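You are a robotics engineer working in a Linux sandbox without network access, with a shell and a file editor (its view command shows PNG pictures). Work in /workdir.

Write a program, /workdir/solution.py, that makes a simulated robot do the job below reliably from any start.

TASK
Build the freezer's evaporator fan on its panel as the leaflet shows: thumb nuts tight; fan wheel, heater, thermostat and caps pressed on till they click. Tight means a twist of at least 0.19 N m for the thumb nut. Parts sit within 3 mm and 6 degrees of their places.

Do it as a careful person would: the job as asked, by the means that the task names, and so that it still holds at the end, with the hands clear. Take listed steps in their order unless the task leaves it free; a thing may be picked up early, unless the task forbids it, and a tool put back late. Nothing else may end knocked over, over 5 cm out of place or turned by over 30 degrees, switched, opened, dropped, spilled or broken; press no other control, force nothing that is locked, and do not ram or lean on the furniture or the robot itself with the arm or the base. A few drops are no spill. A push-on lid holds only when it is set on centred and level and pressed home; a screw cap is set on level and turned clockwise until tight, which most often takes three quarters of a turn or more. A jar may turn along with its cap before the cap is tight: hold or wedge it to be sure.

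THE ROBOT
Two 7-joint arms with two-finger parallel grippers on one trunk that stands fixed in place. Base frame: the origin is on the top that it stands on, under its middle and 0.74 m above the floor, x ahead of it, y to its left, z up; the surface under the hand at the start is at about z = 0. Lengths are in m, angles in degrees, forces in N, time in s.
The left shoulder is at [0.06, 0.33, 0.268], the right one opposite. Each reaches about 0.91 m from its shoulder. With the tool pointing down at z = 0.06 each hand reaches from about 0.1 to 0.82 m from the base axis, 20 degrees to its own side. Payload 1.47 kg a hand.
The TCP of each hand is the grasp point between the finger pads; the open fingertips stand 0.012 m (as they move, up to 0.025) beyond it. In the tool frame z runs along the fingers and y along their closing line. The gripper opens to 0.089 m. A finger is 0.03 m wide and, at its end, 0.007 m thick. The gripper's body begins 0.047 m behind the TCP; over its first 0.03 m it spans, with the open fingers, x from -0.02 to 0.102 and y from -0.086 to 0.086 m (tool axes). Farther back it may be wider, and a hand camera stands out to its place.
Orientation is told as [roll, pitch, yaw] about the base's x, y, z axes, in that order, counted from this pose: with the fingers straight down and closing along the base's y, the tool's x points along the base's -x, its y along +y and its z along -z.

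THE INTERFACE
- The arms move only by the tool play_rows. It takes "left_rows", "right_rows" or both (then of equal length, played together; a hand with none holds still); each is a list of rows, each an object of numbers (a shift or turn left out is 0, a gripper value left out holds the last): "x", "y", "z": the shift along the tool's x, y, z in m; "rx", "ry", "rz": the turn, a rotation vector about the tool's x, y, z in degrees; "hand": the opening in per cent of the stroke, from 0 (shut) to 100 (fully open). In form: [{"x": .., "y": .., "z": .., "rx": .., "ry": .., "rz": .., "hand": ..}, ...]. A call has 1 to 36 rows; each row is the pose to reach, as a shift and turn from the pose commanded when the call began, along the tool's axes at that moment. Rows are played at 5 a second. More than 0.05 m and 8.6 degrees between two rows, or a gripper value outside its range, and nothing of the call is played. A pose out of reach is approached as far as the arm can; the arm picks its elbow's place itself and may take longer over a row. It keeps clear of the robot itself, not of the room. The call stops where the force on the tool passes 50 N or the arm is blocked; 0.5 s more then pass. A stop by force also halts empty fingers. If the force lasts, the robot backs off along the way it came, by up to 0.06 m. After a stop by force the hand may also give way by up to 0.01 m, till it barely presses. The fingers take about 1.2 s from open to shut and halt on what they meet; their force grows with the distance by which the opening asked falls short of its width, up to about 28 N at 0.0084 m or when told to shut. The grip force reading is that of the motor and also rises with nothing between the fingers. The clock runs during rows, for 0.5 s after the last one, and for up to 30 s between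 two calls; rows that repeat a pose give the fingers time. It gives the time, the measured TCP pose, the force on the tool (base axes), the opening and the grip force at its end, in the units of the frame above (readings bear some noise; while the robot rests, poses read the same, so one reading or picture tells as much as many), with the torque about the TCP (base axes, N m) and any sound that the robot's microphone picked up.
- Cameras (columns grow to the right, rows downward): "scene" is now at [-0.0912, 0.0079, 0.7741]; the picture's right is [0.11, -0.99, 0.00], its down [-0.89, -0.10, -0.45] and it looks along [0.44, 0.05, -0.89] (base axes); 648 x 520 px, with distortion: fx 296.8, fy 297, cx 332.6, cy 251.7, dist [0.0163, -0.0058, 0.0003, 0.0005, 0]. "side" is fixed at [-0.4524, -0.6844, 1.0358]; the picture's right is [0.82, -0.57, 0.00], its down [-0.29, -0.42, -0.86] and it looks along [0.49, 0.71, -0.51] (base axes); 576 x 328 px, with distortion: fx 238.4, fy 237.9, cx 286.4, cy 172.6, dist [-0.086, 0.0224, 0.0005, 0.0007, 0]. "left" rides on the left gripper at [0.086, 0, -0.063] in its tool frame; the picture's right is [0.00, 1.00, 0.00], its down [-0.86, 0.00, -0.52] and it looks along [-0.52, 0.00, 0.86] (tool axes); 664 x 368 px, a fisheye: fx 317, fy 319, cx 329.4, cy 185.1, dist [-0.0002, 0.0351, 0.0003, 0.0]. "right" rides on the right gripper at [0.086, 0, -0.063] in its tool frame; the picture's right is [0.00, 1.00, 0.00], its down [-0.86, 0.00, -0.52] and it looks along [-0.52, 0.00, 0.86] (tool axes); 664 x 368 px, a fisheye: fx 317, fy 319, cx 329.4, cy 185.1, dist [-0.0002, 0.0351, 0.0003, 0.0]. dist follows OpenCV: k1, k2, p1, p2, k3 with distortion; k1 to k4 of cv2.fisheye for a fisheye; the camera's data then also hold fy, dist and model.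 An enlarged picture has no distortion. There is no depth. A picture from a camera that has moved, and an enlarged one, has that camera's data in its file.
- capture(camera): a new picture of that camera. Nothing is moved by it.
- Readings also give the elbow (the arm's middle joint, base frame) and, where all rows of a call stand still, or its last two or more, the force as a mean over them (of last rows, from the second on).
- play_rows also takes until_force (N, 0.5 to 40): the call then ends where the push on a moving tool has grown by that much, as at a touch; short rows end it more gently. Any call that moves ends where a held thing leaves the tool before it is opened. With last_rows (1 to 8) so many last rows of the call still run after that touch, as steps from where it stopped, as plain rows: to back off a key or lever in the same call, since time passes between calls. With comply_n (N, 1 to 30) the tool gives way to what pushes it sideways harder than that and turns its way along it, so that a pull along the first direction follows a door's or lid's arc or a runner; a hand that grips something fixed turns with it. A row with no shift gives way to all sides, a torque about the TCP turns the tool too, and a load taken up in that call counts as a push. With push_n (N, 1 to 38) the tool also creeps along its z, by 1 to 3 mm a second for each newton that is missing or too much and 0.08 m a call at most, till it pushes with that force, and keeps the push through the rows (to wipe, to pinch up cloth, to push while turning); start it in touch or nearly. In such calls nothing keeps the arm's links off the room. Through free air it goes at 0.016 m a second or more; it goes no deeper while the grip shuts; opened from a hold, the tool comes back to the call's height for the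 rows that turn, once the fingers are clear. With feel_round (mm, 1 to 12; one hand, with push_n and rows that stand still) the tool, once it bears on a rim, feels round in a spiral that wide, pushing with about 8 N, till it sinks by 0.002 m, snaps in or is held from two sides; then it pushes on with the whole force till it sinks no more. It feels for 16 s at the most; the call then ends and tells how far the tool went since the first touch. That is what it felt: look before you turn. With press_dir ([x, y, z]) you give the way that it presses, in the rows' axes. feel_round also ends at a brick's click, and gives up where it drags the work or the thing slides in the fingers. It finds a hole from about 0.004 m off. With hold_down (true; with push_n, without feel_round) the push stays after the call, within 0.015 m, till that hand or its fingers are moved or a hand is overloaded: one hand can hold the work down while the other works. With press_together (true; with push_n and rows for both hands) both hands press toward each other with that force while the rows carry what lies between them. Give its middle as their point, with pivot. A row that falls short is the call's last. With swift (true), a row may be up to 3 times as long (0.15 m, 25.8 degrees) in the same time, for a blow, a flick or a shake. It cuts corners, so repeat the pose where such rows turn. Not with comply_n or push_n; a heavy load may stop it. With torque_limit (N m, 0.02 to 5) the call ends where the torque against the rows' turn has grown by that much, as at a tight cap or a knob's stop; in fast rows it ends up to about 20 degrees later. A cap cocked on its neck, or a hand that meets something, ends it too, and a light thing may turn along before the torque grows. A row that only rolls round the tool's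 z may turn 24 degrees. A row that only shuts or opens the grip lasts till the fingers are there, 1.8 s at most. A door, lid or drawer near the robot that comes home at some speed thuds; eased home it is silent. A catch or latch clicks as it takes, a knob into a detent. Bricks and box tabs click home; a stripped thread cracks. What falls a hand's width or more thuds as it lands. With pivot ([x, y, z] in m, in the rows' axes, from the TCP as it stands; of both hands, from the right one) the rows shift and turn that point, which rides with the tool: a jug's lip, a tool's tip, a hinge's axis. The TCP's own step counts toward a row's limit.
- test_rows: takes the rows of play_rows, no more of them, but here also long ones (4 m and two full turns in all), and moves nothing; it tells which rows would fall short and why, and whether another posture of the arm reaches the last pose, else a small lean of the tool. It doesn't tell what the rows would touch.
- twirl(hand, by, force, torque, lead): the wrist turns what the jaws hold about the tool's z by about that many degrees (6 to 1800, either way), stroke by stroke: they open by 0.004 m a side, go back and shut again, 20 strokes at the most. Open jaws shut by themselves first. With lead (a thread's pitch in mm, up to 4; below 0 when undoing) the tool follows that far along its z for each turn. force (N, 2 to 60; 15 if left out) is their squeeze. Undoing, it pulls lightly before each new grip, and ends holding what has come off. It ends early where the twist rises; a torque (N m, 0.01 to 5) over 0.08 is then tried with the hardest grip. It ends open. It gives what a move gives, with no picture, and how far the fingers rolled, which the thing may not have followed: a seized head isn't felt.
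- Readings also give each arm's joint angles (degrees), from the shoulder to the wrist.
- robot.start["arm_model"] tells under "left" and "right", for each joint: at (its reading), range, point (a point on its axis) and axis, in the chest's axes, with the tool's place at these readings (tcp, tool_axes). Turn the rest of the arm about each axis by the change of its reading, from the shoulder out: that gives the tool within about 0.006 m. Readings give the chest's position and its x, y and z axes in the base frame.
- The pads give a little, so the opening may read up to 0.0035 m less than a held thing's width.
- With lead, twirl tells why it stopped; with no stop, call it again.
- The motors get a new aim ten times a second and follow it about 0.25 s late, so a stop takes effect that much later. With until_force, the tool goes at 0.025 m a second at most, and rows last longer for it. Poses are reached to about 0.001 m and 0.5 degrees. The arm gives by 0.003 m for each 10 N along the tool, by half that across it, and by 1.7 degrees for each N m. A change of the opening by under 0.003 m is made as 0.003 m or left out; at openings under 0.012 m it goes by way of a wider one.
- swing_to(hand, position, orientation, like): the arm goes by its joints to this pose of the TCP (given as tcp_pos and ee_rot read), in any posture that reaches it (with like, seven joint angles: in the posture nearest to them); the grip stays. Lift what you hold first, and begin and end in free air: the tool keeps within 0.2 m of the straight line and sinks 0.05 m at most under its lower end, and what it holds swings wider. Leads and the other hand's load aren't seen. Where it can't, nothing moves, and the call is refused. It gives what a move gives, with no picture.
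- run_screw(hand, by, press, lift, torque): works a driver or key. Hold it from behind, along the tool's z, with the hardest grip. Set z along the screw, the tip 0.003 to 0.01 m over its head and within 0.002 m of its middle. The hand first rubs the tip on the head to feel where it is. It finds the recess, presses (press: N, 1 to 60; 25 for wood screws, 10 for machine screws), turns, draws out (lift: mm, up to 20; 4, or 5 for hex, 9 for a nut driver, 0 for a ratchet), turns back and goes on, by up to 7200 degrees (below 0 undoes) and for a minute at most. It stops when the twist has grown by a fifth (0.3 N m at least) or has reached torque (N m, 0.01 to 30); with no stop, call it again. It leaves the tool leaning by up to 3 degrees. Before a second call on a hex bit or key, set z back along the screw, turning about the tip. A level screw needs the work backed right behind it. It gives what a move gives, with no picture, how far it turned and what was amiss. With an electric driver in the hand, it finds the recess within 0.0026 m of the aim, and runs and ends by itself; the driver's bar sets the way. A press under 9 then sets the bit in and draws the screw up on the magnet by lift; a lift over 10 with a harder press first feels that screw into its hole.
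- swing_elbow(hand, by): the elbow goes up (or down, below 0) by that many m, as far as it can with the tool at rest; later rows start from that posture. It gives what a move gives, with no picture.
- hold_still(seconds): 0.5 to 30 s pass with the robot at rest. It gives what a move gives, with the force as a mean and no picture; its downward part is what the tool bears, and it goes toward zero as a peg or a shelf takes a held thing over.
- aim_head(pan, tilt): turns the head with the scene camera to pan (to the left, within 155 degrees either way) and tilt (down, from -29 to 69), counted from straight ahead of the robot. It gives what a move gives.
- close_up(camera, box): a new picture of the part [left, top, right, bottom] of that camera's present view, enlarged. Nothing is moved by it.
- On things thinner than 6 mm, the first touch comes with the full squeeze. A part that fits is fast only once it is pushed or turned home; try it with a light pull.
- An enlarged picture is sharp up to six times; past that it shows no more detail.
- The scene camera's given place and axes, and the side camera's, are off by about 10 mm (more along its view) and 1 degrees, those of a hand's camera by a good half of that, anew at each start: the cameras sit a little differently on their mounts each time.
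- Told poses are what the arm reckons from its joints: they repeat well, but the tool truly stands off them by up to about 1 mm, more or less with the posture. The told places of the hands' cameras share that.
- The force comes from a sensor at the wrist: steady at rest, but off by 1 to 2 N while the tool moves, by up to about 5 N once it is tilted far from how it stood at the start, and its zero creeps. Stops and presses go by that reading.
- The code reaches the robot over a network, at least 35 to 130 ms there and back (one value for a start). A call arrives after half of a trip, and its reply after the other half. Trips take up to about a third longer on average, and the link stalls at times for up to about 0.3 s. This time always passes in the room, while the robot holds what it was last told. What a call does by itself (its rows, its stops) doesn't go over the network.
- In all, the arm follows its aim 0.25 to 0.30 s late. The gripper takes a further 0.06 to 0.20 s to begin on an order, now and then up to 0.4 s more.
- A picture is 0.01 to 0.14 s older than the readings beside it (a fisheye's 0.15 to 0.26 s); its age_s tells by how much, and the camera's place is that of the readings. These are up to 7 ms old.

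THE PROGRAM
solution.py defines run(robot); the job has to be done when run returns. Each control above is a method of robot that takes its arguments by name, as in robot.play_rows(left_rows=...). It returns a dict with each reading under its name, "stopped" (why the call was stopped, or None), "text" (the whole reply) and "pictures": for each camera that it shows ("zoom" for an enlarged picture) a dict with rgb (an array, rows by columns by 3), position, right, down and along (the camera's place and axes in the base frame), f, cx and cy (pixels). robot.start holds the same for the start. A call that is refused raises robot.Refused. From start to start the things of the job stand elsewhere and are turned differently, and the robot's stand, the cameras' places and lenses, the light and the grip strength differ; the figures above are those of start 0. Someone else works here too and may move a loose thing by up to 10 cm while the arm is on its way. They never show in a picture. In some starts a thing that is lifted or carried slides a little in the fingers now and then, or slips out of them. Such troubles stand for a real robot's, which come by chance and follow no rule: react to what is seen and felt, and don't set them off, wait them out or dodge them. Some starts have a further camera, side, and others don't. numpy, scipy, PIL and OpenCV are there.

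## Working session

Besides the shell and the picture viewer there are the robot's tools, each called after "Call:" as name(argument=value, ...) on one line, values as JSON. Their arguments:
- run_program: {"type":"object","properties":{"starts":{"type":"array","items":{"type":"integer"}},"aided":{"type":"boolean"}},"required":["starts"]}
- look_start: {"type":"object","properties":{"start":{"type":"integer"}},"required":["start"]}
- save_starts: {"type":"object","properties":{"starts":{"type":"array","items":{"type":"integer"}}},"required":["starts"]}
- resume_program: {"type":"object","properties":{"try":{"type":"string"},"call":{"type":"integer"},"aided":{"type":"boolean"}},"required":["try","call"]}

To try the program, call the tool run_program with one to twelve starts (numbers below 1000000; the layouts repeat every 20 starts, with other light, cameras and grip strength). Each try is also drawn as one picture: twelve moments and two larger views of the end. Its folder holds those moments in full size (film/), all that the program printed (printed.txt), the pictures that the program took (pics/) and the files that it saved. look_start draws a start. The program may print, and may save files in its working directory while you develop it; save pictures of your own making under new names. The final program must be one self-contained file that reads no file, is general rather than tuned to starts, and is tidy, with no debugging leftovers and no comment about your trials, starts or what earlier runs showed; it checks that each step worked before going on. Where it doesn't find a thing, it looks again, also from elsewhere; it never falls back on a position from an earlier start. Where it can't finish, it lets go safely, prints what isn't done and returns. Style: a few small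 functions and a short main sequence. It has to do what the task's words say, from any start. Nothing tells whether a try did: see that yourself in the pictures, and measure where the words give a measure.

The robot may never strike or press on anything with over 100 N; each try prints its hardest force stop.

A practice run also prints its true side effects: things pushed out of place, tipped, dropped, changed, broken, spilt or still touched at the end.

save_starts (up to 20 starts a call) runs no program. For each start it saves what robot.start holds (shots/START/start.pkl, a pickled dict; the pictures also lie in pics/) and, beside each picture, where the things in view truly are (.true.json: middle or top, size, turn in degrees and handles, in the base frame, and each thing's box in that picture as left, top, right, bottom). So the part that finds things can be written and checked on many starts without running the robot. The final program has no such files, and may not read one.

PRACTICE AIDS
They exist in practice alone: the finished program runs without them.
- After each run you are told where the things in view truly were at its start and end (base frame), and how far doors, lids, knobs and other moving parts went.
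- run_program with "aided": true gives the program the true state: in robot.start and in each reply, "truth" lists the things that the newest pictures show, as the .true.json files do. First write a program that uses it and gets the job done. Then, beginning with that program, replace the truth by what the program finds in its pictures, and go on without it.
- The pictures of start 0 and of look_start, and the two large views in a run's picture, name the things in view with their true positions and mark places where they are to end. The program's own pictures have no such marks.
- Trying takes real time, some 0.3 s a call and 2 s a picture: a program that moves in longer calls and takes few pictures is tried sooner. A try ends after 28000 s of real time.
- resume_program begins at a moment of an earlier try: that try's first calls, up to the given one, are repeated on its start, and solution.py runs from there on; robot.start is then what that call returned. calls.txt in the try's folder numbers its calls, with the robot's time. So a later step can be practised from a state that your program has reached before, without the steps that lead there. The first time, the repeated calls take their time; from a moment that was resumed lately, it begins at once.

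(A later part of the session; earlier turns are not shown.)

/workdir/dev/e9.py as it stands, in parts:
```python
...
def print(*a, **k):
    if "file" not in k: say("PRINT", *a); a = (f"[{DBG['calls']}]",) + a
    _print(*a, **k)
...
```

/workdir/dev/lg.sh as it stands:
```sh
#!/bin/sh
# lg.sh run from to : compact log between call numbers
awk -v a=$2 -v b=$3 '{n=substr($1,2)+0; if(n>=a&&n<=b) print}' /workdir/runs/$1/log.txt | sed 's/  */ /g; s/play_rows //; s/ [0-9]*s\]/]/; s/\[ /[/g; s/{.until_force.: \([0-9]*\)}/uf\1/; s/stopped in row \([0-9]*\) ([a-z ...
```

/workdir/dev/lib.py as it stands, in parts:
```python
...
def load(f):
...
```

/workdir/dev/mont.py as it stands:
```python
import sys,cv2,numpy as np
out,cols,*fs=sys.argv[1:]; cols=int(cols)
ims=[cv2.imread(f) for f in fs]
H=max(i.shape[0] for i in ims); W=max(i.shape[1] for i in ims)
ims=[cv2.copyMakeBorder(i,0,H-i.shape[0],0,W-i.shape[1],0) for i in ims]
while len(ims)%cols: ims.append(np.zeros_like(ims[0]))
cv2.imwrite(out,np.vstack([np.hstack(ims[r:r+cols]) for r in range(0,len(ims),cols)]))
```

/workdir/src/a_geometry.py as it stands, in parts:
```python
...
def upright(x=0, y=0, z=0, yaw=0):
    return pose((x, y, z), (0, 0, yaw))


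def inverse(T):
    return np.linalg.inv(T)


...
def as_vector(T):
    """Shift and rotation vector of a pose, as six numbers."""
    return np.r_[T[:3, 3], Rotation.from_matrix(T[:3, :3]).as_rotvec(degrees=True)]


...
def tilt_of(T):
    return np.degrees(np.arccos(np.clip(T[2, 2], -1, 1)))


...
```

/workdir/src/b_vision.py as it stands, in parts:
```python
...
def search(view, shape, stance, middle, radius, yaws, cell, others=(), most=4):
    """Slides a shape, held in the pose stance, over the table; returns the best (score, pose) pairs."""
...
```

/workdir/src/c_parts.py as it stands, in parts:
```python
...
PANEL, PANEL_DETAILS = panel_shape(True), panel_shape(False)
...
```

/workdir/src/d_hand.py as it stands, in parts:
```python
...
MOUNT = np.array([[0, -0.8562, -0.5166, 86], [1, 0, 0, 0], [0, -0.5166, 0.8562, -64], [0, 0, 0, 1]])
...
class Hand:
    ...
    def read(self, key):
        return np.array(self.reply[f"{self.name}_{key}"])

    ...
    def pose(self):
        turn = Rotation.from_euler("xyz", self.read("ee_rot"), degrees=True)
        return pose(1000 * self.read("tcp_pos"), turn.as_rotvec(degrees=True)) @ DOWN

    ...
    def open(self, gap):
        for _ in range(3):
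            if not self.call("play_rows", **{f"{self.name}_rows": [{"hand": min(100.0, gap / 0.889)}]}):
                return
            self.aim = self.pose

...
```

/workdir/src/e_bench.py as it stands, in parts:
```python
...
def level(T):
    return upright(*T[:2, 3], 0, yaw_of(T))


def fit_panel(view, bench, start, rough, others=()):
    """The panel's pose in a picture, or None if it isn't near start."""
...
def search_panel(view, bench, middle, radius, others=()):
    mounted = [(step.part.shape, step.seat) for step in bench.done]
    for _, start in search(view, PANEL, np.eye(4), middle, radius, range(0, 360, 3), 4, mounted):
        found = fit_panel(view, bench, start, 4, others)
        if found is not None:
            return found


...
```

Call:
run_program(starts=[0,1,2,4,6,7])

```text
start 0: the program ran to its end; ended at 1385 s after 770 calls; force stops 0; side effects: none; picture: runs/027_start0/film.png
truly, at the start (base frame, m): fan panel middle [0.262, 0.03, 0.073], turned 167.0 degrees; motor bush middle [0.341, 0.46, 0.011], turned -89.0 degrees; motor bush middle [0.343, 0.402, 0.011], turned -89.0 degrees; fan motor middle [0.379, 0.318, 0.053], turned -89.0 degrees; long spacer middle [0.401, 0.463, 0.032], turned -89.0 degrees; long spacer middle [0.403, 0.408, 0.032], turned -89.0 degrees; motor strap middle [0.234, 0.339, 0.009], turned -89.0 degrees; fan guard middle [0.426, -0.24, 0.012], turned -90.0 degrees; red grommet middle [0.41, -0.338, 0.01], turned 13.0 degrees; red grommet middle [0.311, -0.341, 0.01], turned -90.0 degrees; red grommet middle [0.238, -0.292, 0.01], turned 40.0 degrees; red grommet middle [0.249, -0.36, 0.01], turned 146.0 degrees; thumb nut middle [0.283, 0.455, 0.011], turned -89.0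 degrees; thumb nut middle [0.227, 0.454, 0.011], turned -89.0 degrees; evaporator fan wheel middle [0.27, -0.214, 0.019], turned -90.0 degrees; push cap middle [0.288, 0.37, 0.014], turned -89.0 degrees
truly, at the end (base frame, m): fan panel middle [0.262, 0.031, 0.073], turned 167.0 degrees; motor bush middle [0.316, 0.02, 0.061], turned -145.0 degrees; motor bush middle [0.315, 0.019, 0.019], turned -121.0 degrees; fan motor middle [0.313, 0.006, 0.063], turned 167.0 degrees; long spacer middle [0.271, 0.029, 0.04], turned 168.0 degrees; long spacer middle [0.36, 0.007, 0.04], turned -102.0 degrees; motor strap middle [0.316, 0.018, 0.073], turned 167.0 degrees; fan guard middle [0.315, 0.019, 0.136], turned -103.0 degrees; red grommet middle [0.239, -0.03, 0.122], turned 159.0 degrees; thumb nut middle [0.271, 0.029, 0.084], turned 165.0 degrees; thumb nut middle [0.36, 0.008, 0.084], turned -113.0 degrees; evaporator fan wheel middle [0.316, 0.019, 0.108], turned -103.0 degrees; push cap middle [0.239, -0.03, 0.142], turned -11.0 degrees; push cap middle [0.268, 0.095, 0.142], turned -171.0 degrees; push cap middle [0.363, -0.059, 0.142], turned -81.0 degrees; push cap middle [0.392, 0.066, 0.142], turned 127.0 degrees
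[53] spacer: the part is not on its seat
[92] spacer: the part is not on its seat
[769] The fan is built.

start 1: the program ran to its end; ended at 1684 s after 907 calls; force stops 0; side effects: none; picture: runs/027_start1/film.png
truly, at the start (base frame, m): fan panel middle [0.266, 0.055, 0.073], turned 13.0 degrees; motor bush middle [0.375, 0.446, 0.011], turned -90.0 degrees; motor bush middle [0.375, 0.388, 0.011], turned -90.0 degrees; fan motor middle [0.41, 0.303, 0.053], turned -90.0 degrees; long spacer middle [0.435, 0.449, 0.032], turned -90.0 degrees; long spacer middle [0.435, 0.394, 0.032], turned -90.0 degrees; motor strap middle [0.266, 0.327, 0.009], turned -90.0 degrees; fan guard middle [0.426, -0.24, 0.012], turned -90.0 degrees; red grommet middle [0.31, -0.384, 0.01], turned 134.0 degrees; red grommet middle [0.334, -0.336, 0.01], turned 144.0 degrees; red grommet middle [0.259, -0.298, 0.01], turned -132.0 degrees; red grommet middle [0.307, -0.3, 0.01], turned -101.0 degrees; thumb nut middle [0.317, 0.443, 0.011], turned -90.0 degrees; thumb nut middle [0.261, 0.442, 0.011], turned -90.0 degrees; evaporator fan wheel middle [0.27, -0.214, 0.019], turned -90.0 degrees; push cap middle [0.32, 0.358, 0.014], turned -90.0 degrees
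truly, at the end (base frame, m): fan panel middle [0.266, 0.055, 0.073], turned 13.0 degrees; motor bush middle [0.212, 0.042, 0.061], turned 105.0 degrees; motor bush middle [0.212, 0.042, 0.019], turned -175.0 degrees; fan motor middle [0.209, 0.056, 0.063], turned 14.0 degrees; long spacer middle [0.257, 0.053, 0.04], turned 160.0 degrees; long spacer middle [0.167, 0.031, 0.04], turned 164.0 degrees; motor strap middle [0.213, 0.042, 0.073], turned -167.0 degrees; fan guard middle [0.213, 0.042, 0.136], turned 13.0 degrees; red grommet middle [0.165, -0.034, 0.122], turned -90.0 degrees; red grommet middle [0.26, 0.119, 0.122], turned 102.0 degrees; red grommet middle [0.135, 0.09, 0.122], turned 170.0 degrees; red grommet middle [0.289, -0.004, 0.122], turned -75.0 degrees; thumb nut middle [0.257, 0.053, 0.084], turned -65.0 degrees; thumb nut middle [0.167, 0.032, 0.084], turned 168.0 degrees; evaporator fan wheel middle [0.212, 0.042, 0.108], turned 13.0 degrees; push cap middle [0.26, 0.12, 0.142], turned -67.0 degrees
[53] spacer: the part is not on its seat
[119] spacer: the part is not on its seat
[128] spacer: the part sits askew
[186] spacer: the part is not on its seat
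[220] bush: the part has shifted too far in the fingers
[502] thermostat: the fingers did not get to the part
[685] grommet: the part slipped out of the fingers
[700] grommet: the part is not on its seat
[746] guard: the part slipped out of the fingers
[906] The fan is built.

start 2: the program ran to its end; ended at 746 s after 458 calls; force stops 0; side effects: none; picture: runs/027_start2/film.png
truly, at the start (base frame, m): fan panel middle [0.232, 0.028, 0.073], turned -170.0 degrees; motor bush middle [0.363, 0.401, 0.011], turned -101.0 degrees; motor bush middle [0.352, 0.344, 0.011], turned -101.0 degrees; fan motor middle [0.37, 0.255, 0.053], turned -101.0 degrees; long spacer middle [0.423, 0.392, 0.032], turned -101.0 degrees; long spacer middle [0.412, 0.338, 0.032], turned -101.0 degrees; motor strap middle [0.233, 0.306, 0.009], turned -101.0 degrees; fan guard middle [0.426, -0.24, 0.012], turned -90.0 degrees; red grommet middle [0.294, -0.334, 0.01], turned -153.0 degrees; red grommet middle [0.319, -0.397, 0.01], turned -119.0 degrees; red grommet middle [0.374, -0.338, 0.01], turned -23.0 degrees; red grommet middle [0.279, -0.389, 0.01], turned -7.0 degrees; thumb nut middle [0.306, 0.409, 0.011], turned -101.0 degrees; thumb nut middle [0.251, 0.42, 0.011], turned -101.0 degrees; evaporator fan wheel middle [0.27, -0.214, 0.019], turned -90.0 degrees; push cap middle [0.293, 0.325, 0.014], turned -101.0 degrees
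truly, at the end (base frame, m): fan panel middle [0.232, 0.028, 0.073], turned -170.0 degrees; motor bush middle [0.363, 0.4, 0.011], turned -101.0 degrees; motor bush middle [0.286, 0.038, 0.019], turned -162.0 degrees; fan motor middle [0.289, 0.024, 0.063], turned -170.0 degrees; long spacer middle [0.331, 0.046, 0.04], turned 179.0 degrees; long spacer middle [0.241, 0.03, 0.04], turned -164.0 degrees; motor strap middle [0.232, 0.307, 0.009], turned -101.0 degrees; fan guard middle [0.426, -0.24, 0.012], turned -90.0 degrees; red grommet middle [0.294, -0.334, 0.01], turned -153.0 degrees; red grommet middle [0.319, -0.397, 0.01], turned -119.0 degrees; red grommet middle [0.374, -0.338, 0.01], turned -23.0 degrees; red grommet middle [0.279, -0.389, 0.01], turned -7.0 degrees; thumb nut middle [0.305, 0.41, 0.011], turned -101.0 degrees; thumb nut middle [0.251, 0.42, 0.011], turned -101.0 degrees; evaporator fan wheel middle [0.27, -0.214, 0.019], turned -90.0 degrees; push cap middle [0.292, 0.326, 0.014], turned -101.0 degrees
[53] spacer: the part is not on its seat
[115] spacer: the part is not on its seat
[203] bush: the part slipped out of the fingers
[218] bush: the part is not on its seat
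[237] bush: the part slipped out of the fingers
[252] bush: the part is not on its seat
[271] bush: the part slipped out of the fingers
[286] bush: the part is not on its seat
[305] bush: the part slipped out of the fingers
[320] bush: the part is not on its seat
[339] bush: the part slipped out of the fingers
[354] bush: the part is not on its seat
[373] bush: the part slipped out of the fingers
[388] bush: the part is not on its seat
[407] bush: the part slipped out of the fingers
[422] bush: the part is not on its seat
[441] bush: the part slipped out of the fingers
[456] bush: the part is not on its seat
[457] Stopped: the bush could not be put on. Not put on: bush, strap, thumb nut, thumb nut, fan wheel, thermostat, heater, grommet, grommet, grommet, grommet, guard, cap, cap, cap, cap

start 4: the program ran to its end; ended at 1514 s after 806 calls; force stops 0; side effects: none; picture: runs/027_start4/film.png
truly, at the start (base frame, m): fan panel middle [0.384, 0.032, 0.073], turned -78.0 degrees; motor bush middle [0.325, 0.436, 0.011], turned -90.0 degrees; motor bush middle [0.325, 0.378, 0.011], turned -90.0 degrees; fan motor middle [0.359, 0.294, 0.053], turned -90.0 degrees; long spacer middle [0.385, 0.439, 0.032], turned -90.0 degrees; long spacer middle [0.385, 0.384, 0.032], turned -90.0 degrees; motor strap middle [0.215, 0.318, 0.009], turned -90.0 degrees; fan guard middle [0.426, -0.24, 0.012], turned -90.0 degrees; red grommet middle [0.308, -0.38, 0.01], turned 131.0 degrees; red grommet middle [0.396, -0.347, 0.01], turned 144.0 degrees; red grommet middle [0.238, -0.317, 0.01], turned 81.0 degrees; red grommet middle [0.271, -0.341, 0.01], turned -90.0 degrees; thumb nut middle [0.267, 0.433, 0.011], turned -90.0 degrees; thumb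 nut middle [0.211, 0.433, 0.011], turned -90.0 degrees; evaporator fan wheel middle [0.27, -0.214, 0.019], turned -90.0 degrees; push cap middle [0.27, 0.348, 0.014], turned -90.0 degrees
truly, at the end (base frame, m): fan panel middle [0.384, 0.032, 0.073], turned -78.0 degrees; motor bush middle [0.374, 0.087, 0.061], turned -161.0 degrees; motor bush middle [0.374, 0.086, 0.019], turned 122.0 degrees; fan motor middle [0.388, 0.089, 0.063], turned -79.0 degrees; long spacer middle [0.382, 0.041, 0.04], turned -144.0 degrees; long spacer middle [0.364, 0.131, 0.04], turned -123.0 degrees; motor strap middle [0.374, 0.085, 0.073], turned 102.0 degrees; fan guard middle [0.372, 0.086, 0.136], turned -79.0 degrees; red grommet middle [0.423, 0.161, 0.122], turned -126.0 degrees; red grommet middle [0.298, 0.136, 0.122], turned -91.0 degrees; red grommet middle [0.323, 0.011, 0.122], turned 51.0 degrees; red grommet middle [0.448, 0.036, 0.122], turned 68.0 degrees; thumb nut middle [0.364, 0.131, 0.084], turned -175.0 degrees; thumb nut middle [0.382, 0.041, 0.084], turned -111.0 degrees; evaporator fan wheel middle [0.374, 0.087, 0.108], turned -78.0 degrees; push cap middle [0.449, 0.036, 0.142], turned 91.0 degrees
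[53] spacer: the part is not on its seat
[92] spacer: the part is not on its seat
[805] The fan is built.

start 6: the program ran to its end; ended at 587 s after 427 calls; force stops 0; side effects: none; picture: runs/027_start6/film.png
truly, at the start (base frame, m): fan panel middle [0.326, 0.041, 0.073], turned 153.0 degrees; motor bush middle [0.384, 0.438, 0.011], turned -98.0 degrees; motor bush middle [0.376, 0.38, 0.011], turned -98.0 degrees; fan motor middle [0.397, 0.291, 0.053], turned -98.0 degrees; long spacer middle [0.444, 0.431, 0.032], turned -98.0 degrees; long spacer middle [0.436, 0.376, 0.032], turned -98.0 degrees; motor strap middle [0.258, 0.337, 0.009], turned -98.0 degrees; fan guard middle [0.424, -0.224, 0.012], turned -90.0 degrees; red grommet middle [0.347, -0.321, 0.01], turned 125.0 degrees; red grommet middle [0.314, -0.359, 0.01], turned -103.0 degrees; red grommet middle [0.326, -0.272, 0.01], turned -76.0 degrees; red grommet middle [0.398, -0.326, 0.01], turned 19.0 degrees; thumb nut middle [0.326, 0.443, 0.011], turned -98.0 degrees; thumb nut middle [0.271, 0.451, 0.011], turned -98.0 degrees; evaporator fan wheel middle [0.268, -0.197, 0.019], turned -90.0 degrees; push cap middle [0.317, 0.359, 0.014], turned -98.0 degrees
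truly, at the end (base frame, m): fan panel middle [0.326, 0.041, 0.073], turned 153.0 degrees; motor bush middle [0.384, 0.438, 0.011], turned -98.0 degrees; motor bush middle [0.375, 0.381, 0.011], turned -98.0 degrees; fan motor middle [0.397, 0.292, 0.053], turned -98.0 degrees; long spacer middle [0.334, 0.037, 0.04], turned 148.0 degrees; long spacer middle [0.415, -0.005, 0.04], turned 140.0 degrees; motor strap middle [0.258, 0.337, 0.009], turned -98.0 degrees; fan guard middle [0.424, -0.224, 0.012], turned -90.0 degrees; red grommet middle [0.347, -0.321, 0.01], turned 125.0 degrees; red grommet middle [0.314, -0.359, 0.01], turned -103.0 degrees; red grommet middle [0.326, -0.272, 0.01], turned -76.0 degrees; red grommet middle [0.398, -0.326, 0.01], turned 19.0 degrees; thumb nut middle [0.326, 0.444, 0.011], turned -98.0 degrees; thumb nut middle [0.27, 0.452, 0.011], turned -98.0 degrees; evaporator fan wheel middle [0.268, -0.197, 0.019], turned -90.0 degrees; push cap middle [0.317, 0.359, 0.014], turned -98.0 degrees
[111] spacer: the part is not on its seat
[150] spacer: the part is not on its seat
[159] spacer: the part sits askew
[222] spacer: the part is not on its seat
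[231] spacer: the part sits askew
[283] spacer: the part is not on its seat
[292] spacer: the part sits askew
[388] spacer: the part does not go on
[400] spacer: things no longer lie as they did
[426] Stopped: no spacer was found. Not put on: spacer, bush, motor, bush, strap, thumb nut, thumb nut, fan wheel, thermostat, heater, grommet, grommet, grommet, grommet, guard, cap, cap, cap, cap

start 7: the program ran to its end; ended at 675 s after 397 calls; force stops 0; side effects: none; picture: runs/027_start7/film.png
truly, at the start (base frame, m): fan panel middle [0.337, 0.034, 0.073], turned -169.0 degrees; motor bush middle [0.322, 0.446, 0.011], turned -83.0 degrees; motor bush middle [0.329, 0.388, 0.011], turned -83.0 degrees; fan motor middle [0.373, 0.308, 0.053], turned -83.0 degrees; long spacer middle [0.381, 0.455, 0.032], turned -83.0 degrees; long spacer middle [0.388, 0.4, 0.032], turned -83.0 degrees; motor strap middle [0.227, 0.315, 0.009], turned -83.0 degrees; fan guard middle [0.426, -0.24, 0.012], turned -90.0 degrees; red grommet middle [0.402, -0.336, 0.01], turned -91.0 degrees; red grommet middle [0.407, -0.139, 0.006], turned 95.0 degrees; red grommet middle [0.278, -0.397, 0.01], turned 128.0 degrees; red grommet middle [0.261, -0.305, 0.01], turned 8.0 degrees; thumb nut middle [0.265, 0.436, 0.011], turned -83.0 degrees; thumb nut middle [0.209, 0.429, 0.011], turned -83.0 degrees; evaporator fan wheel middle [0.27, -0.214, 0.019], turned -90.0 degrees; push cap middle [0.278, 0.352, 0.014], turned -83.0 degrees
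truly, at the end (base frame, m): fan panel middle [0.337, 0.034, 0.073], turned -169.0 degrees; motor bush middle [0.391, 0.045, 0.061], turned -116.0 degrees; motor bush middle [0.391, 0.044, 0.019], turned 26.0 degrees; fan motor middle [0.393, 0.03, 0.063], turned -170.0 degrees; long spacer middle [0.346, 0.036, 0.04], turned -178.0 degrees; long spacer middle [0.436, 0.053, 0.04], turned 179.0 degrees; motor strap middle [0.391, 0.045, 0.073], turned -169.0 degrees; fan guard middle [0.426, -0.24, 0.012], turned -90.0 degrees; red grommet middle [0.402, -0.336, 0.01], turned -91.0 degrees; red grommet middle [0.407, -0.139, 0.006], turned 95.0 degrees; red grommet middle [0.278, -0.397, 0.01], turned 128.0 degrees; red grommet middle [0.261, -0.305, 0.01], turned 8.0 degrees; thumb nut middle [0.4, 0.088, 0.019], turned 116.0 degrees; thumb nut middle [0.359, 0.102, 0.019], turned -48.0 degrees; evaporator fan wheel middle [0.27, -0.214, 0.019], turned -90.0 degrees; push cap middle [0.277, 0.352, 0.014], turned -83.0 degrees
[54] spacer: the part is not on its seat
[117] spacer: the part is not on its seat
[162] motor: things no longer lie as they did
[314] thumb nut: the part is not on its seat
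[323] thumb nut: the part is not on its seat
[361] thumb nut: the part is not on its seat
[370] thumb nut: the part is not on its seat
[396] Stopped: no thumb nut was found. Not put on: thumb nut, thumb nut, fan wheel, thermostat, heater, grommet, grommet, grommet, grommet, guard, cap, cap, cap, cap
```

```bash
cd /workdir; grep END runs/027*/log.txt | cut -c6-; dev/lg.sh 027_start0 49 64 130 | grep -v "fit P"; echo; dev/lg.sh 027_start2 192 203 130; echo; dev/lg.sh 027_start7 299 314 150
```

```text
027_start0/log.txt:[770 1385s] END cpu 142
027_start1/log.txt:[907 1684s] END cpu 186
027_start2/log.txt:[458 746s] END cpu 177
027_start4/log.txt:[806 1514s] END cpu 146
027_start6/log.txt:[427 587s] END cpu 79
027_start7/log.txt:[397 675s] END cpu 121
[49] uf6 [360.8 6.4 69.9] [0.0, -0.2, -148.1] F [-1.2, 1.9, 5.0] gap 14.0 
[49] HEIGHT spacer 0.88
[50] [360.7 6.4 69.8] [0.1, -0.2, -148.1] F [0.1, 0.4, 0.3] gap 20.0 
[51] [360.3 6.9 92.8] [0.1, -0.2, -148.1] F [0.2, 0.5, 0.4] gap 20.0 
[53] fit spacer 0.95/192 [360.75 5.98 12.85 0.03 -0.17 -13.11] d [-0.02 -0.7 0.47 -0.1 -0.12 -0. ]
[53] SEATED spacer none
[53] PRINT spacer: the part is not on its seat
[54] [360.4 6.4 245.4] [0.1, -0.2, -148.1] F [-0.2, 0.4, 0.5] gap 20.0 
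[56] [360.6 6.4 245.3] [0.1, -0.2, -148.1] F [-0.2, 0.1, 0.6] gap 24.7 
[57] swing_to [361.1 6.7 245.2] [0.0, 0.0, 126.8] F [0.1, 0.5, 0.5] gap 24.7 [46 -6 1 121 0 65 -6]
[60] uf6 [360.6 6.6 170.5] [0.0, 0.0, 126.9] F [0.0, 0.2, 0.6] gap 24.7 
[62] SEATED spacer [-0.6 0.53 0.79 -0.07 -0.02 -0. ] tool [0.6 0.53 -0.79]
[63] [360.9 6.8 245.9] [0.0, 0.1, 126.9] F [0.2, 0.5, 0.3] gap 24.7 
[63] ===== 1 spacer
[64] swing_to [400.6 463.6 245.2] [0.2, 0.1, -164.9] F [0.2, 0.1, 0.1] gap 24.7 [-21 -21 -1 135 0 66 -6]

[192] [362.5 401.6 74.1] [0.1, -0.1, -165.1] F [0.0, 0.1, 0.3] gap 34.8 
[193] fit bush 1.00/348 [362.51 401.37 4. -0. 0.04 -0. ] d [-0.11 -0.35 1.37 -0.01 0.04 0. ]
[194] uf6 [363. 400.9 35.1] [0.1, 0.0, -165.1] F [-0.2, -0.1, 0.2] gap 34.8 
[195] [362.9 400.9 34.9] [0.1, 0.0, -165.1] F [-0.1, -0.2, -0.2] gap 22.9 
[196] fit bush 0.98/343 [363.01 400.7 3.91 0.01 -0.02 0. ] d [0.5 -0.66 -0.09 0.01 -0.06 0. ]
[197] uf9 [363.1 401.4 54.9] [0.1, 0.0, -165.1] F [-0.2, -0.1, 0.0] gap 22.9 
[198] [362.4 401.4 245.1] [0.1, 0.0, -165.1] F [-0.2, -0.2, 0.1] gap 22.9 
[199] swing_to [286.5 37.6 245.2] [0.1, 0.1, 165.5] F [-0.2, -0.1, 0.1] gap 22.9 [54 -20 -2 134 -1 66 38]
[201] fit bush 0.08/344 [287.82 36.77 214.1 0.02 0.95 -29.4 ] d [1.18 -0.57 -0.2 0.29 1.02 -0. ]
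[202] fit bush 0.27/245 [281.25 38.02 222.93 0.79 -13.24 -29.31] d [-5.39 0.68 8.63 -2.54 -12.75 -0.04]
[203] [286.9 38.1 245.2] [0.2, 0.1, 165.0] F [-0.2, 0.1, 0.0] gap 0.0 
[203] PRINT bush: the part slipped out of the fingers

[299] swing_to [433.7 51.7 245.2] [-0.5, 0.2, 132.0] F [-0.1, -0.2, -0.2] gap 24.5 [19 -2 18 116 0 65 -11]
[301] fit thumb nut 0.95/314 [434.55 52.27 217.93 0.93 -0.68 -138.83] d [0.64 -0.78 1.1 0.11 0.1 0.13]
[302] fit P 0.80/625 [391.07 44.36 -0.08 0.24 -0.96 -169.09] d [0.1 -0.13 0.31 -0.05 -0.02 0. ]
[303] [435.9 52.4 144.9] [0.4, 0.0, 131.6] F [-0.2, 0.1, -0.1] gap 24.5 
[304] fit thumb nut 0.92/314 [436.35 52.76 117.59 -0.31 -0.86 -139.28] d [0.84 -1.04 1.33 -0.01 0.04 -0.06]
[305] fit P 0.80/359 [390.42 45.7 -0.46 0.24 -1.06 -169.02] d [-0.64 1.34 -0.38 -0.06 -0.01 0.07]
[306] uf6 [434.9 54.5 121.9] [0.4, 0.0, 131.6] F [-0.2, 0.0, 0.0] gap 24.5 
[307] fit thumb nut 0.93/314 [435.39 54.81 94.65 -0.31 -0.9 -139.23] d [0.91 -1.1 1.4 -0.03 -0.01 0.05]
[308] fit P 0.82/285 [390.4 46.12 -0.2 0.27 -1.14 -169.05] d [-0.02 0.42 0.26 -0.05 -0.02 -0.03]
[309] uf6 [435.9 54.6 118.5] [0.4, 0.0, 131.6] F [0.0, 0.0, 0.1] gap 24.5 
[310] uf6 [436.4 54. 114.7] [0.4, 0.0, 131.6] F [-1.6, 0.8, 4.5] gap 24.5 
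[311] uf6 [436.5 53.6 114.2] [0.3, 0.1, 131.7] F [-0.4, 0.2, 1.2] gap 23.6 r3 TOUCH
[311] HEIGHT thumb nut 8.7
[312] twirl {'by': 720, 'force': 15, 'torque': 0.28, 'lead': 1.5} [436.5 52.9 112.5] [0.3, 0.3, 161.5] F [-0.3, 0.3, 0.8] gap 0.0 fingers rolled: 150.
[313] fit P 0.83/500 [390.01 45.61 -0.33 0.77 -0.86 -169.06] d [-0.39 -0.51 -0.13 0.22 -0.32 -0. ]
[314] fit thumb nut 0.00/0 [434.4 55.05 80.03 0.45 -0.9 -139.06] d [0. 0. 3. 0. 0. -0.]
[314] fit thumb nut 0.41/34 [435.84 56.33 76.53 -0.02 -0.94 -136.29] d [1.44 1.27 -9.5 -0.17 0.34 2.76]
[314] SEATED thumb nut none
[314] PRINT thumb nut: the part is not on its seat
```

```bash
cd /workdir; python3 dev/mont.py viz/m.jpg 4 runs/027_start0/v0053.jpg runs/027_start0/v0062.jpg runs/027_start6/v0111.jpg runs/027_start6/v0159.jpg runs/027_start7/v0303.jpg runs/027_start7/v0306.jpg runs/027_start7/v0313.jpg runs/027_start7/v0314.jpg 2>&1 | tail -1; ls runs/027_start7/v03[01]*.jpg | tr '\n' ' '; python3 -c "
import cv2; a=cv2.imread('viz/m.jpg'); cv2.imwrite('viz/m.jpg',cv2.resize(a,None,fx=.65,fy=.65,interpolation=cv2.INTER_AREA))"
```

```text
AttributeError: 'NoneType' object has no attribute 'shape'
runs/027_start7/v0301.jpg runs/027_start7/v0302.jpg runs/027_start7/v0304.jpg runs/027_start7/v0305.jpg runs/027_start7/v0307.jpg runs/027_start7/v0308.jpg runs/027_start7/v0313.jpg runs/027_start7/v0314.jpg runs/027_start7/v0316.jpg 
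```

```bash
cd /workdir; grep -h mounts runs/027*/log.txt | sed 's/  */ /g; s/array//g' | cut -c1-170; dev/lg.sh 027_start7 288 298 130;  dev/lg.sh 027_start7 334 361 130 | grep -v swing; grep "fit PANEL" runs/027_start7/log.txt | sed 's/  */ /g; s/\[ /[/g' | awk 'NR%4==0{print $1,$6,$7,$8,$9,$10,$11}' | tr '\n' ' '
```

```text
[24 79s] mounts [([-9.89, 0.26, 6.75, 0.11, 0.13, -0. ]), ([-1.95, -2.12, -3.56, 0.47, -0.09, 0.02])] [315.89 17.4 0. 0. 0. 166.88] []
[24 75s] mounts [([ 3.17, 1.83, -3.43, 0.17, -0.29, 0.01]), ([ 1.62, 7.1 , 0.98, 0.26, -0.21, 0.01])] [211.06 41.97 0. 0. 0. 13.25] []
[24 74s] mounts [([-3.32, -2.56, 8.06, 0.24, 0.03, -0. ]), ([-6.13, -0.82, -2.26, -0.32, -0.03, -0.03])] [ 285.99 38.1 0. -0. -0. -169.68] []
[24 73s] mounts [([-4.99, 0.33, -2.93, -0.47, 0.26, 0.02]), ([ 5.68, 3.35, -2.92, -0.3 , -0.07, 0.01])] [373.7 86.01 0. 0. 0. -78.61] []
[24 74s] mounts [([ 6.38, 3.05, -11.43, 0.22, -0.25, -0.01]), ([-4.93, 4.84, 14.08, -0.29, 0.16, 0. ])] [374.99 15.26 0. 0. 0. 152.3 ] []
[24 76s] mounts [([ 4.34, 3.45, -3.69, -0.01, 0.6 , 0.01]), ([ 2.08, 4.42, -11.92, 0.17, -0. , 0.01])] [ 391.47 44.87 0. -0. -0. -169.03] []
[288] fit thumb nut 0.98/282 [211.97 427.25 2.22 0.16 0.15 36.94] d [3.04 -2.06 -0.84 0.09 0.2 -3.96]
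[289] uf6 [211.6 426.8 30.7] [0.2, 0.5, -23.1] F [0.1, 0.0, 0.3] gap 36.3 
[290] [211.6 426.7 30.6] [0.2, 0.4, -23.1] F [-0.1, 0.1, 0.5] gap 24.5 
[291] fit thumb nut 0.95/315 [210.8 426.33 3.57 1.1 0.46 65.94] d [-1.18 -0.92 1.35 0.8 0.53 29. ]
[292] uf9 [211.3 426.9 50.8] [0.6, 0.6, -23.1] F [0.0, 0.1, -0.2] gap 24.5 
[293] [212.2 424.5 245.6] [0.4, 0.6, -23.1] F [-0.1, 0.0, 0.0] gap 24.5 
[294] swing_to [350.9 394.4 359.7] [36.2, -54.4, -30.7] F [0.3, 0.4, 2.0] gap 24.5 [1 -60 0 150 158 -30 2]
[295] swing_to [431.5 348.5 511.6] [103.9, -53.8, -106.9] F [-0.9, 0.5, 2.4] gap 24.5 [0 -60 0 150 146 10 -2]
[296] swing_to [433.3 330.1 537.6] [92.8, -9.4, -107.3] F [0.2, -0.1, 2.5] gap 24.5 [0 -60 0 150 99 17 1]
[297] swing_to [432.9 319.4 529.4] [74.3, 37.2, -115.5] F [0.6, 0.1, 2.4] gap 24.5 [0 -60 0 150 50 20 0]
[298] swing_to [413.3 330.3 437.2] [-0.2, 50.0, 179.9] F [0.7, 0.0, 1.7] gap 24.5 [0 -60 0 150 0 40 0]
[334] [265.2 436.6 70.4] [-0.1, 0.1, 36.0] F [-0.3, 0.0, 0.2] gap 36.9 
[335] fit thumb nut 0.99/283 [267.47 437.4 2.62 -0.01 0.24 36.86] d [2.69 0.98 0.38 -0.08 0.22 0.98]
[336] uf6 [267.5 437. 30.7] [0.1, 0.1, 36.6] F [-0.1, 0.1, 0.4] gap 36.9 
[337] [267.5 437.1 30.7] [0.1, 0.1, 37.1] F [-0.1, 0.0, 0.5] gap 24.5 
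[338] fit thumb nut 0.95/312 [268.02 436.62 3.7 0.1 1.18 37.91] d [0.55 -0.78 1.08 -0.19 0.91 1.05]
[339] uf9 [267.7 436.9 51. ] [0.1, 0.0, 37.1] F [-0.1, -0.2, -0.2] gap 24.5 
[340] [267.7 437.1 245.3] [0.1, 0.0, 37.1] F [0.1, -0.1, -0.5] gap 24.5 
[348] fit thumb nut 0.90/313 [436.22 54.59 218. -0.54 0.75 161.35] d [0.9 -0.42 0.97 0. 0.01 0.44]
[349] fit P 0.77/546 [390.95 44.38 -0.52 0.59 -0.69 -169.05] d [0.39 -0.06 0.9 -0.04 -0.11 0.08]
[350] [436.9 52.6 144.3] [-0.1, -0.3, 159.6] F [-0.1, -0.1, -0.1] gap 24.5 
[351] fit thumb nut 0.91/316 [436.68 53.56 117.07 -0.84 0.5 160.93] d [0.95 -0.33 0.95 0.02 0.02 0.08]
[352] fit P 0.79/670 [390.26 45.53 -0.51 0.67 -0.78 -168.97] d [-0.69 1.15 0. -0.06 -0.06 0.07]
[353] uf6 [436.1 53.7 121.7] [-0.1, -0.3, 159.6] F [-0.1, 0.0, -0.1] gap 24.5 
[354] fit thumb nut 0.93/315 [435.94 54.58 94.6 0.65 -0.72 -169.09] d [1.08 -0.51 1.21 -0.26 0.27 29.97]
[355] fit P 0.80/570 [390.2 45.78 -0.12 0.68 -0.8 -168.99] d [-0.05 0.24 0.39 -0.01 -0.01 -0.02]
[356] uf6 [435.4 53.3 118.6] [-0.3, -0.1, 129.9] F [-0.1, 0.0, -0.2] gap 24.5 
[357] uf6 [435.4 52.8 114.7] [-0.4, 0.0, 129.9] F [-0.8, 0.7, 4.2] gap 24.5 
[358] uf6 [435.8 52.6 114.4] [-0.4, -0.1, 129.9] F [-0.4, 0.3, 1.0] gap 23.6 r3 TOUCH
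[358] HEIGHT thumb nut 9.0
[359] twirl {'by': 720, 'force': 15, 'torque': 0.28, 'lead': 1.5} [436.1 53.1 112.4] [-0.4, -0.1, 169.5] F [-0.1, -0.1, 0.3] gap 0
[360] fit P 0.85/435 [389.98 45.34 -0.49 0.91 -0.61 -169.11] d [-0.23 -0.44 -0.37 0.14 -0.14 -0.11]
[361] fit thumb nut 0.39/46 [434.77 54.94 75.57 -0.16 0.93 173.35] d [0.5 0.43 -1.39 -0.34 0.68 12.46]
[361] fit thumb nut 0.62/48 [435.15 53.07 78.88 17.29 -6.53 177.03] d [0.87 -1.43 -7.09 6.28 11.03 17.04]
[361] SEATED thumb nut none
[361] PRINT thumb nut: the part is not on its seat
[53 [389.96 45.95 -0.1 0.5 -0.86 -169.04] [82 [390.44 45.89 -0.45 -0.16 -0.99 -169.06] [102 [390.97 45.97 0.12 -0.01 -1.11 -169.05] [125 [390.81 46.06 -0.19 -0.21 -0.98 -169.06] [157 [393.33 43.69 -0.05 -1.04 0.72 -168.93] [190 [393. 44.72 -0.02 -1.19 0.32 -169.01] [222 [389.95 45.54 0.19 0.89 -0.66 -169.07] [263 [389.72 44.56 -0.04 0.93 -0.27 -168.96] [305 [390.42 45.7 -0.46 0.24 -1.06 -169.02] [322 [390.23 45.87 -0. 0.17 -0.98 -169.01] [360 [389.98 45.34 -0.49 0.91 -0.61 -169.11] 
```

```bash
cd /workdir; cat > dev/stats.py <<'EOF'
import sys,re,glob,collections,numpy as np
np.set_printoptions(precision=1,suppress=True,linewidth=200)
def vec(s): return np.array(s.split(),float)
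G=collections.defaultdict(list);H=collections.defaultdict(list);S=collections.defaultdict(list);L=collections.defaultdict(list)
for pat in sys.argv[1:]:
  for f in sorted(glob.glob(f'/workdir/runs/{pat}*/log.txt')):
    ls=open(f).read().split('\n'); tilts=[]
    for i,l in enumerate(ls):
        m=re.search(r'fit ([a-z ]+) ([\d.]+)/(\d+) \[(.*?)\] d \[(.*?)\]',l)
        if m and i+1<len(ls) and "'until_force': 9" in ls[i+1] and vec(m[4])[2]<15: G[m[1]].append(np.r_[vec(m[4])[2],vec(m[5])[2],float(m[2])])
        m=re.search(r'HEIGHT ([a-z ]+) (\S+)',l)
        if m: H[m[1]].append(float(m[2]))
        m=re.search(r'SEATED ([a-z ]+) \[(.*?)\] tool \[(.*?)\]',l)
        if m: S[m[1]].append(np.r_[vec(m[2]),vec(m[3])])
        m=re.search(r'fit PANEL_DETAILS ([\d.]+)/(\d+) \[(.*?)\]',l)
        if m: tilts.append(np.hypot(*vec(m[3])[3:5]))
    if tilts: print(f.split('/')[-2],'tilt',np.percentile(tilts,[50,90]).round(2).tolist(),end='; ')
print()
for k in G:
    g=np.array(G[k]); s=np.array(S[k]) if S[k] else np.zeros((1,9))
    print(f'{k:10s} n={len(g)} held z {np.median(g[:,0]):.2f}±{g[:,0].std():.2f} dz {np.median(g[:,1]):.2f} share {np.median(g[:,2]):.2f} min {g[:,2].min():.2f}| seated z {np.median(s[:,2]):.2f} toolx {np.median(s[:,6]):.2f} y {np.median(s[:,7]):.2f} | H',np.sort(H[k])[[0,len(H[k])//2,-1]] if len(H[k])>14 else np.sort(H[k]))
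EOF
python3 dev/stats.py 027; grep -h HARD runs/027*/log.txt | sed 's/  */ /g' | cut -c1-120; grep -h "HEIGHT thumb" runs/02[2-6]*/log.txt runs/01*/log.txt
```

```text
027_start0 tilt [0.1, 0.19]; 027_start1 tilt [0.09, 0.16]; 027_start2 tilt [0.07, 0.13]; 027_start4 tilt [0.15, 0.29]; 027_start6 tilt [0.08, 0.13]; 027_start7 tilt [1.05, 1.18]; 
spacer     n=16 held z 4.68±3.61 dz -0.54 share 0.91 min 0.83| seated z 1.59 toolx 0.29 y 0.34 | H [ 0.2  1.3 80.4]
bush       n=18 held z 4.00±0.38 dz 0.09 share 0.97 min 0.59| seated z -0.15 toolx 0.09 y 0.05 | H [-0.7 -0.4 -0.4 -0.3 -0.1 -0.1  0.5  0.6  1.1  9.8]
motor      n=5 held z 6.76±0.13 dz 0.09 share 0.76 min 0.74| seated z -0.33 toolx 0.15 y -0.24 | H [-0.6 -0.2 -0.1  0.1  0.2]
strap      n=4 held z 4.12±0.25 dz 0.38 share 0.89 min 0.88| seated z 0.32 toolx 0.65 y 0.08 | H [-1.  -0.5 -0.1  0.2]
thumb nut  n=8 held z 3.63±0.21 dz 0.90 share 0.98 min 0.95| seated z -0.32 toolx -0.68 y 0.05 | H [ 4.9  8.7  8.9  9.   9.3  9.4  9.5 10.1]
fan wheel  n=3 held z 4.14±0.20 dz 0.00 share 0.85 min 0.85| seated z -0.28 toolx 0.80 y -0.37 | H [-0.9 -0.4 -0.3]
thermostat n=3 held z 5.09±0.04 dz 0.21 share 0.79 min 0.78| seated z 0.06 toolx -0.57 y 0.02 | H [-0.9  0.   0.5]
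heater     n=3 held z 11.24±0.11 dz 0.42 share 0.84 min 0.77| seated z 0.17 toolx 0.50 y -0.07 | H [-0.4 -0.3 -0. ]
grommet    n=13 held z 3.97±0.38 dz -0.07 share 0.93 min 0.44| seated z 0.03 toolx -0.03 y 0.20 | H [-1.4 -0.2  0.2  0.2  0.2  0.2  0.4  0.4  0.5  1.   1.   1.2]
guard      n=4 held z 4.65±0.10 dz -0.33 share 0.72 min 0.67| seated z 0.63 toolx 0.21 y -0.03 | H [0.6 0.8 0.8]
cap        n=12 held z 4.07±0.14 dz -0.43 share 0.90 min 0.81| seated z 0.78 toolx 0.08 y 0.10 | H [0.  0.5 0.5 0.5 0.6 0.8 0.8 0.8 0.8 0.9 1.  1.2]
[124 213s] HARD [ 1.43 -0. -1.91 0.02 1.13 0. ] d [ 2.08 -0.01 -1.86]
[218 340s] HARD [ 1.6 -0.14 -1.86 0.44 0.77 0. ] d [ 2.04 -0.39 -1.82]
[251 384s] HARD [ 2.34 -0.01 -2.84 0. 1.26 0. ] d [ 3.09 -0.01 -2.76]
[147 239s] HARD [ 2.61 -0.07 -3.14 0.04 1.6 0. ] d [ 3.55 -0.09 -3.06]
[124 214s] HARD [ 1.27 0.32 -1.71 -0.24 0.7 -0. ] d [ 1.67 0.45 -1.68]
[149 264s] HARD [ 1.33 0.91 -1.85 -0.19 1.07 -0. ] d [ 1.95 1.02 -1.8 ]
[288 440s] HEIGHT thumb nut 9.78
[336 679s] HEIGHT thumb nut 4.96
```

```bash
cd /workdir; cat > /tmp/t.py <<'EOF'
exec(open('dev/lib.py').read())
import sys
def solve(seen,panel0,info=True):
    def errors(v):
        panel, mount = level(panel0) @ pose((*v[6:8], 0), v[8:]), pose(v[:3], v[3:6]) @ MOUNT
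        wrong = [as_vector(inverse(panel @ upright(z=80)) @ tool @ mount @ T @ upright(z=80)) for tool, T in seen]
        return np.r_[(np.array(wrong) / (0.2, 0.2, 0.3, 0.08, 0.08, 0.08)).ravel(), v[:6] / (5, 5, 5, 0.6, 0.6, 0.6)]
    r=least_squares(errors, np.zeros(11), loss="soft_l1"); best=r.x
    return pose(best[:3], best[3:6]) @ MOUNT, level(panel0) @ pose((*best[6:8], 0), best[8:]), best, r.cost
for run in ('027_start7','027_start6','027_start0'):
  fs=sorted(glob.glob(f'runs/{run}/v00[012]*.pkl'))
  for hn,calls in (('R',(5,7,9,11)),('L',(16,18,20,22))):
    V=[load(f'runs/{run}/v{c:04d}.pkl') for c in calls]; b=V[-1].bench; panel=b.panel; mount=MOUNT
    for it in range(4):
        seen=[];sh=[]
        for v in V:
            v.camera=v.tool@mount
            T=fit_panel(v,b,panel,4 if it==0 else 0)
            if T is None: T=search_panel(v,b,panel[:2,3],130)
            if T is not None: seen.append((v.tool,inverse(v.camera)@T)); sh.append(as_vector(T)[3:5] if 0 else tilt_of(T))
        mount,panel,best,cost=solve(seen,panel)
        print(run,hn,it,len(seen),best[:6],best[8:10],round(cost,1),np.round(sh,2))
EOF
python3 /tmp/t.py
```

```text
027_start7 R 0 4 [  2.09   4.42 -11.93   0.17  -0.     0.01] [-0.01  0.04] 4.1 [0.19 0.12 0.23 0.17]
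027_start7 R 1 4 [  2.12   4.47 -11.98   0.18  -0.     0.01] [-0.    0.03] 3.4 [0.02 0.06 0.05 0.04]
027_start7 R 2 4 [  2.12   4.47 -11.98   0.18  -0.     0.01] [-0.    0.03] 3.4 [0.01 0.06 0.04 0.04]
027_start7 R 3 4 [  2.12   4.47 -11.98   0.18  -0.     0.01] [-0.    0.03] 3.4 [0.01 0.06 0.04 0.04]
027_start7 L 0 4 [ 4.37  3.44 -3.7  -0.01  0.59  0.01] [-0.49  0.04] 52.5 [0.24 1.52 0.98 0.27]
027_start7 L 1 4 [ 7.12  4.37 -3.6   0.22 -0.02 -0.01] [-0.05 -0.01] 3.2 [0.69 0.64 0.61 0.71]
027_start7 L 2 4 [ 7.27  4.42 -3.59  0.24 -0.08 -0.01] [-0.01 -0.01] 3.2 [0.07 0.07 0.02 0.07]
027_start7 L 3 4 [ 7.28  4.42 -3.59  0.24 -0.08 -0.01] [-0.01 -0.01] 3.2 [0.02 0.03 0.04 0.02]
027_start6 R 0 4 [-4.88  4.87  9.11 -0.29  0.15  0.  ] [ 0.07 -0.01] 42.9 [0.3  0.31 0.39 0.32]
027_start6 R 1 4 [-4.87  5.06 10.29 -0.23  0.14  0.01] [0.07 0.  ] 23.3 [0.06 0.19 0.11 0.08]
027_start6 R 2 4 [-4.9   4.91 14.13 -0.25  0.17  0.01] [ 0.06 -0.04] 4.0 [0.07 0.09 0.12 0.04]
027_start6 R 3 4 [-4.89  4.9  14.27 -0.26  0.16  0.01] [ 0.06 -0.03] 3.9 [0.09 0.05 0.08 0.06]
027_start6 L 0 4 [  6.38   3.05 -11.43   0.23  -0.25  -0.01] [-0.    0.04] 2252.8 [0.3  0.32 0.38 0.36]
027_start6 L 1 4 [  6.42   3.09 -11.51   0.24  -0.25  -0.01] [-0.    0.03] 4.9 [0.06 0.05 0.06 0.03]
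027_start6 L 2 4 [  6.42   3.09 -11.52   0.24  -0.25  -0.01] [-0.    0.03] 4.9 [0.06 0.06 0.05 0.02]
027_start6 L 3 4 [  6.42   3.09 -11.51   0.24  -0.25  -0.01] [-0.    0.03] 4.9 [0.06 0.06 0.05 0.02]
027_start0 R 0 4 [-1.95 -2.12 -3.56  0.47 -0.09  0.02] [ 0.01 -0.01] 2.7 [0.5  0.47 0.43 0.51]
027_start0 R 1 4 [-1.92 -2.16 -3.52  0.45 -0.1   0.01] [ 0.02 -0.01] 2.3 [0.05 0.01 0.04 0.03]
027_start0 R 2 4 [-1.92 -2.16 -3.52  0.45 -0.1   0.01] [ 0.02 -0.01] 2.3 [0.05 0.01 0.04 0.02]
027_start0 R 3 4 [-1.92 -2.16 -3.52  0.45 -0.1   0.01] [ 0.02 -0.01] 2.3 [0.05 0.01 0.04 0.02]
027_start0 L 0 4 [-9.89  0.25  6.75  0.11  0.12 -0.  ] [-0.   -0.02] 4.3 [0.19 0.13 0.22 0.15]
027_start0 L 1 4 [-9.89  0.26  6.77  0.11  0.12 -0.  ] [-0.   -0.02] 4.2 [0.04 0.04 0.06 0.02]
027_start0 L 2 4 [-9.89  0.26  6.77  0.11  0.12 -0.  ] [-0.   -0.02] 4.2 [0.04 0.04 0.06 0.02]
027_start0 L 3 4 [-9.89  0.26  6.77  0.11  0.12 -0.  ] [-0.   -0.02] 4.2 [0.04 0.04 0.06 0.02]
```

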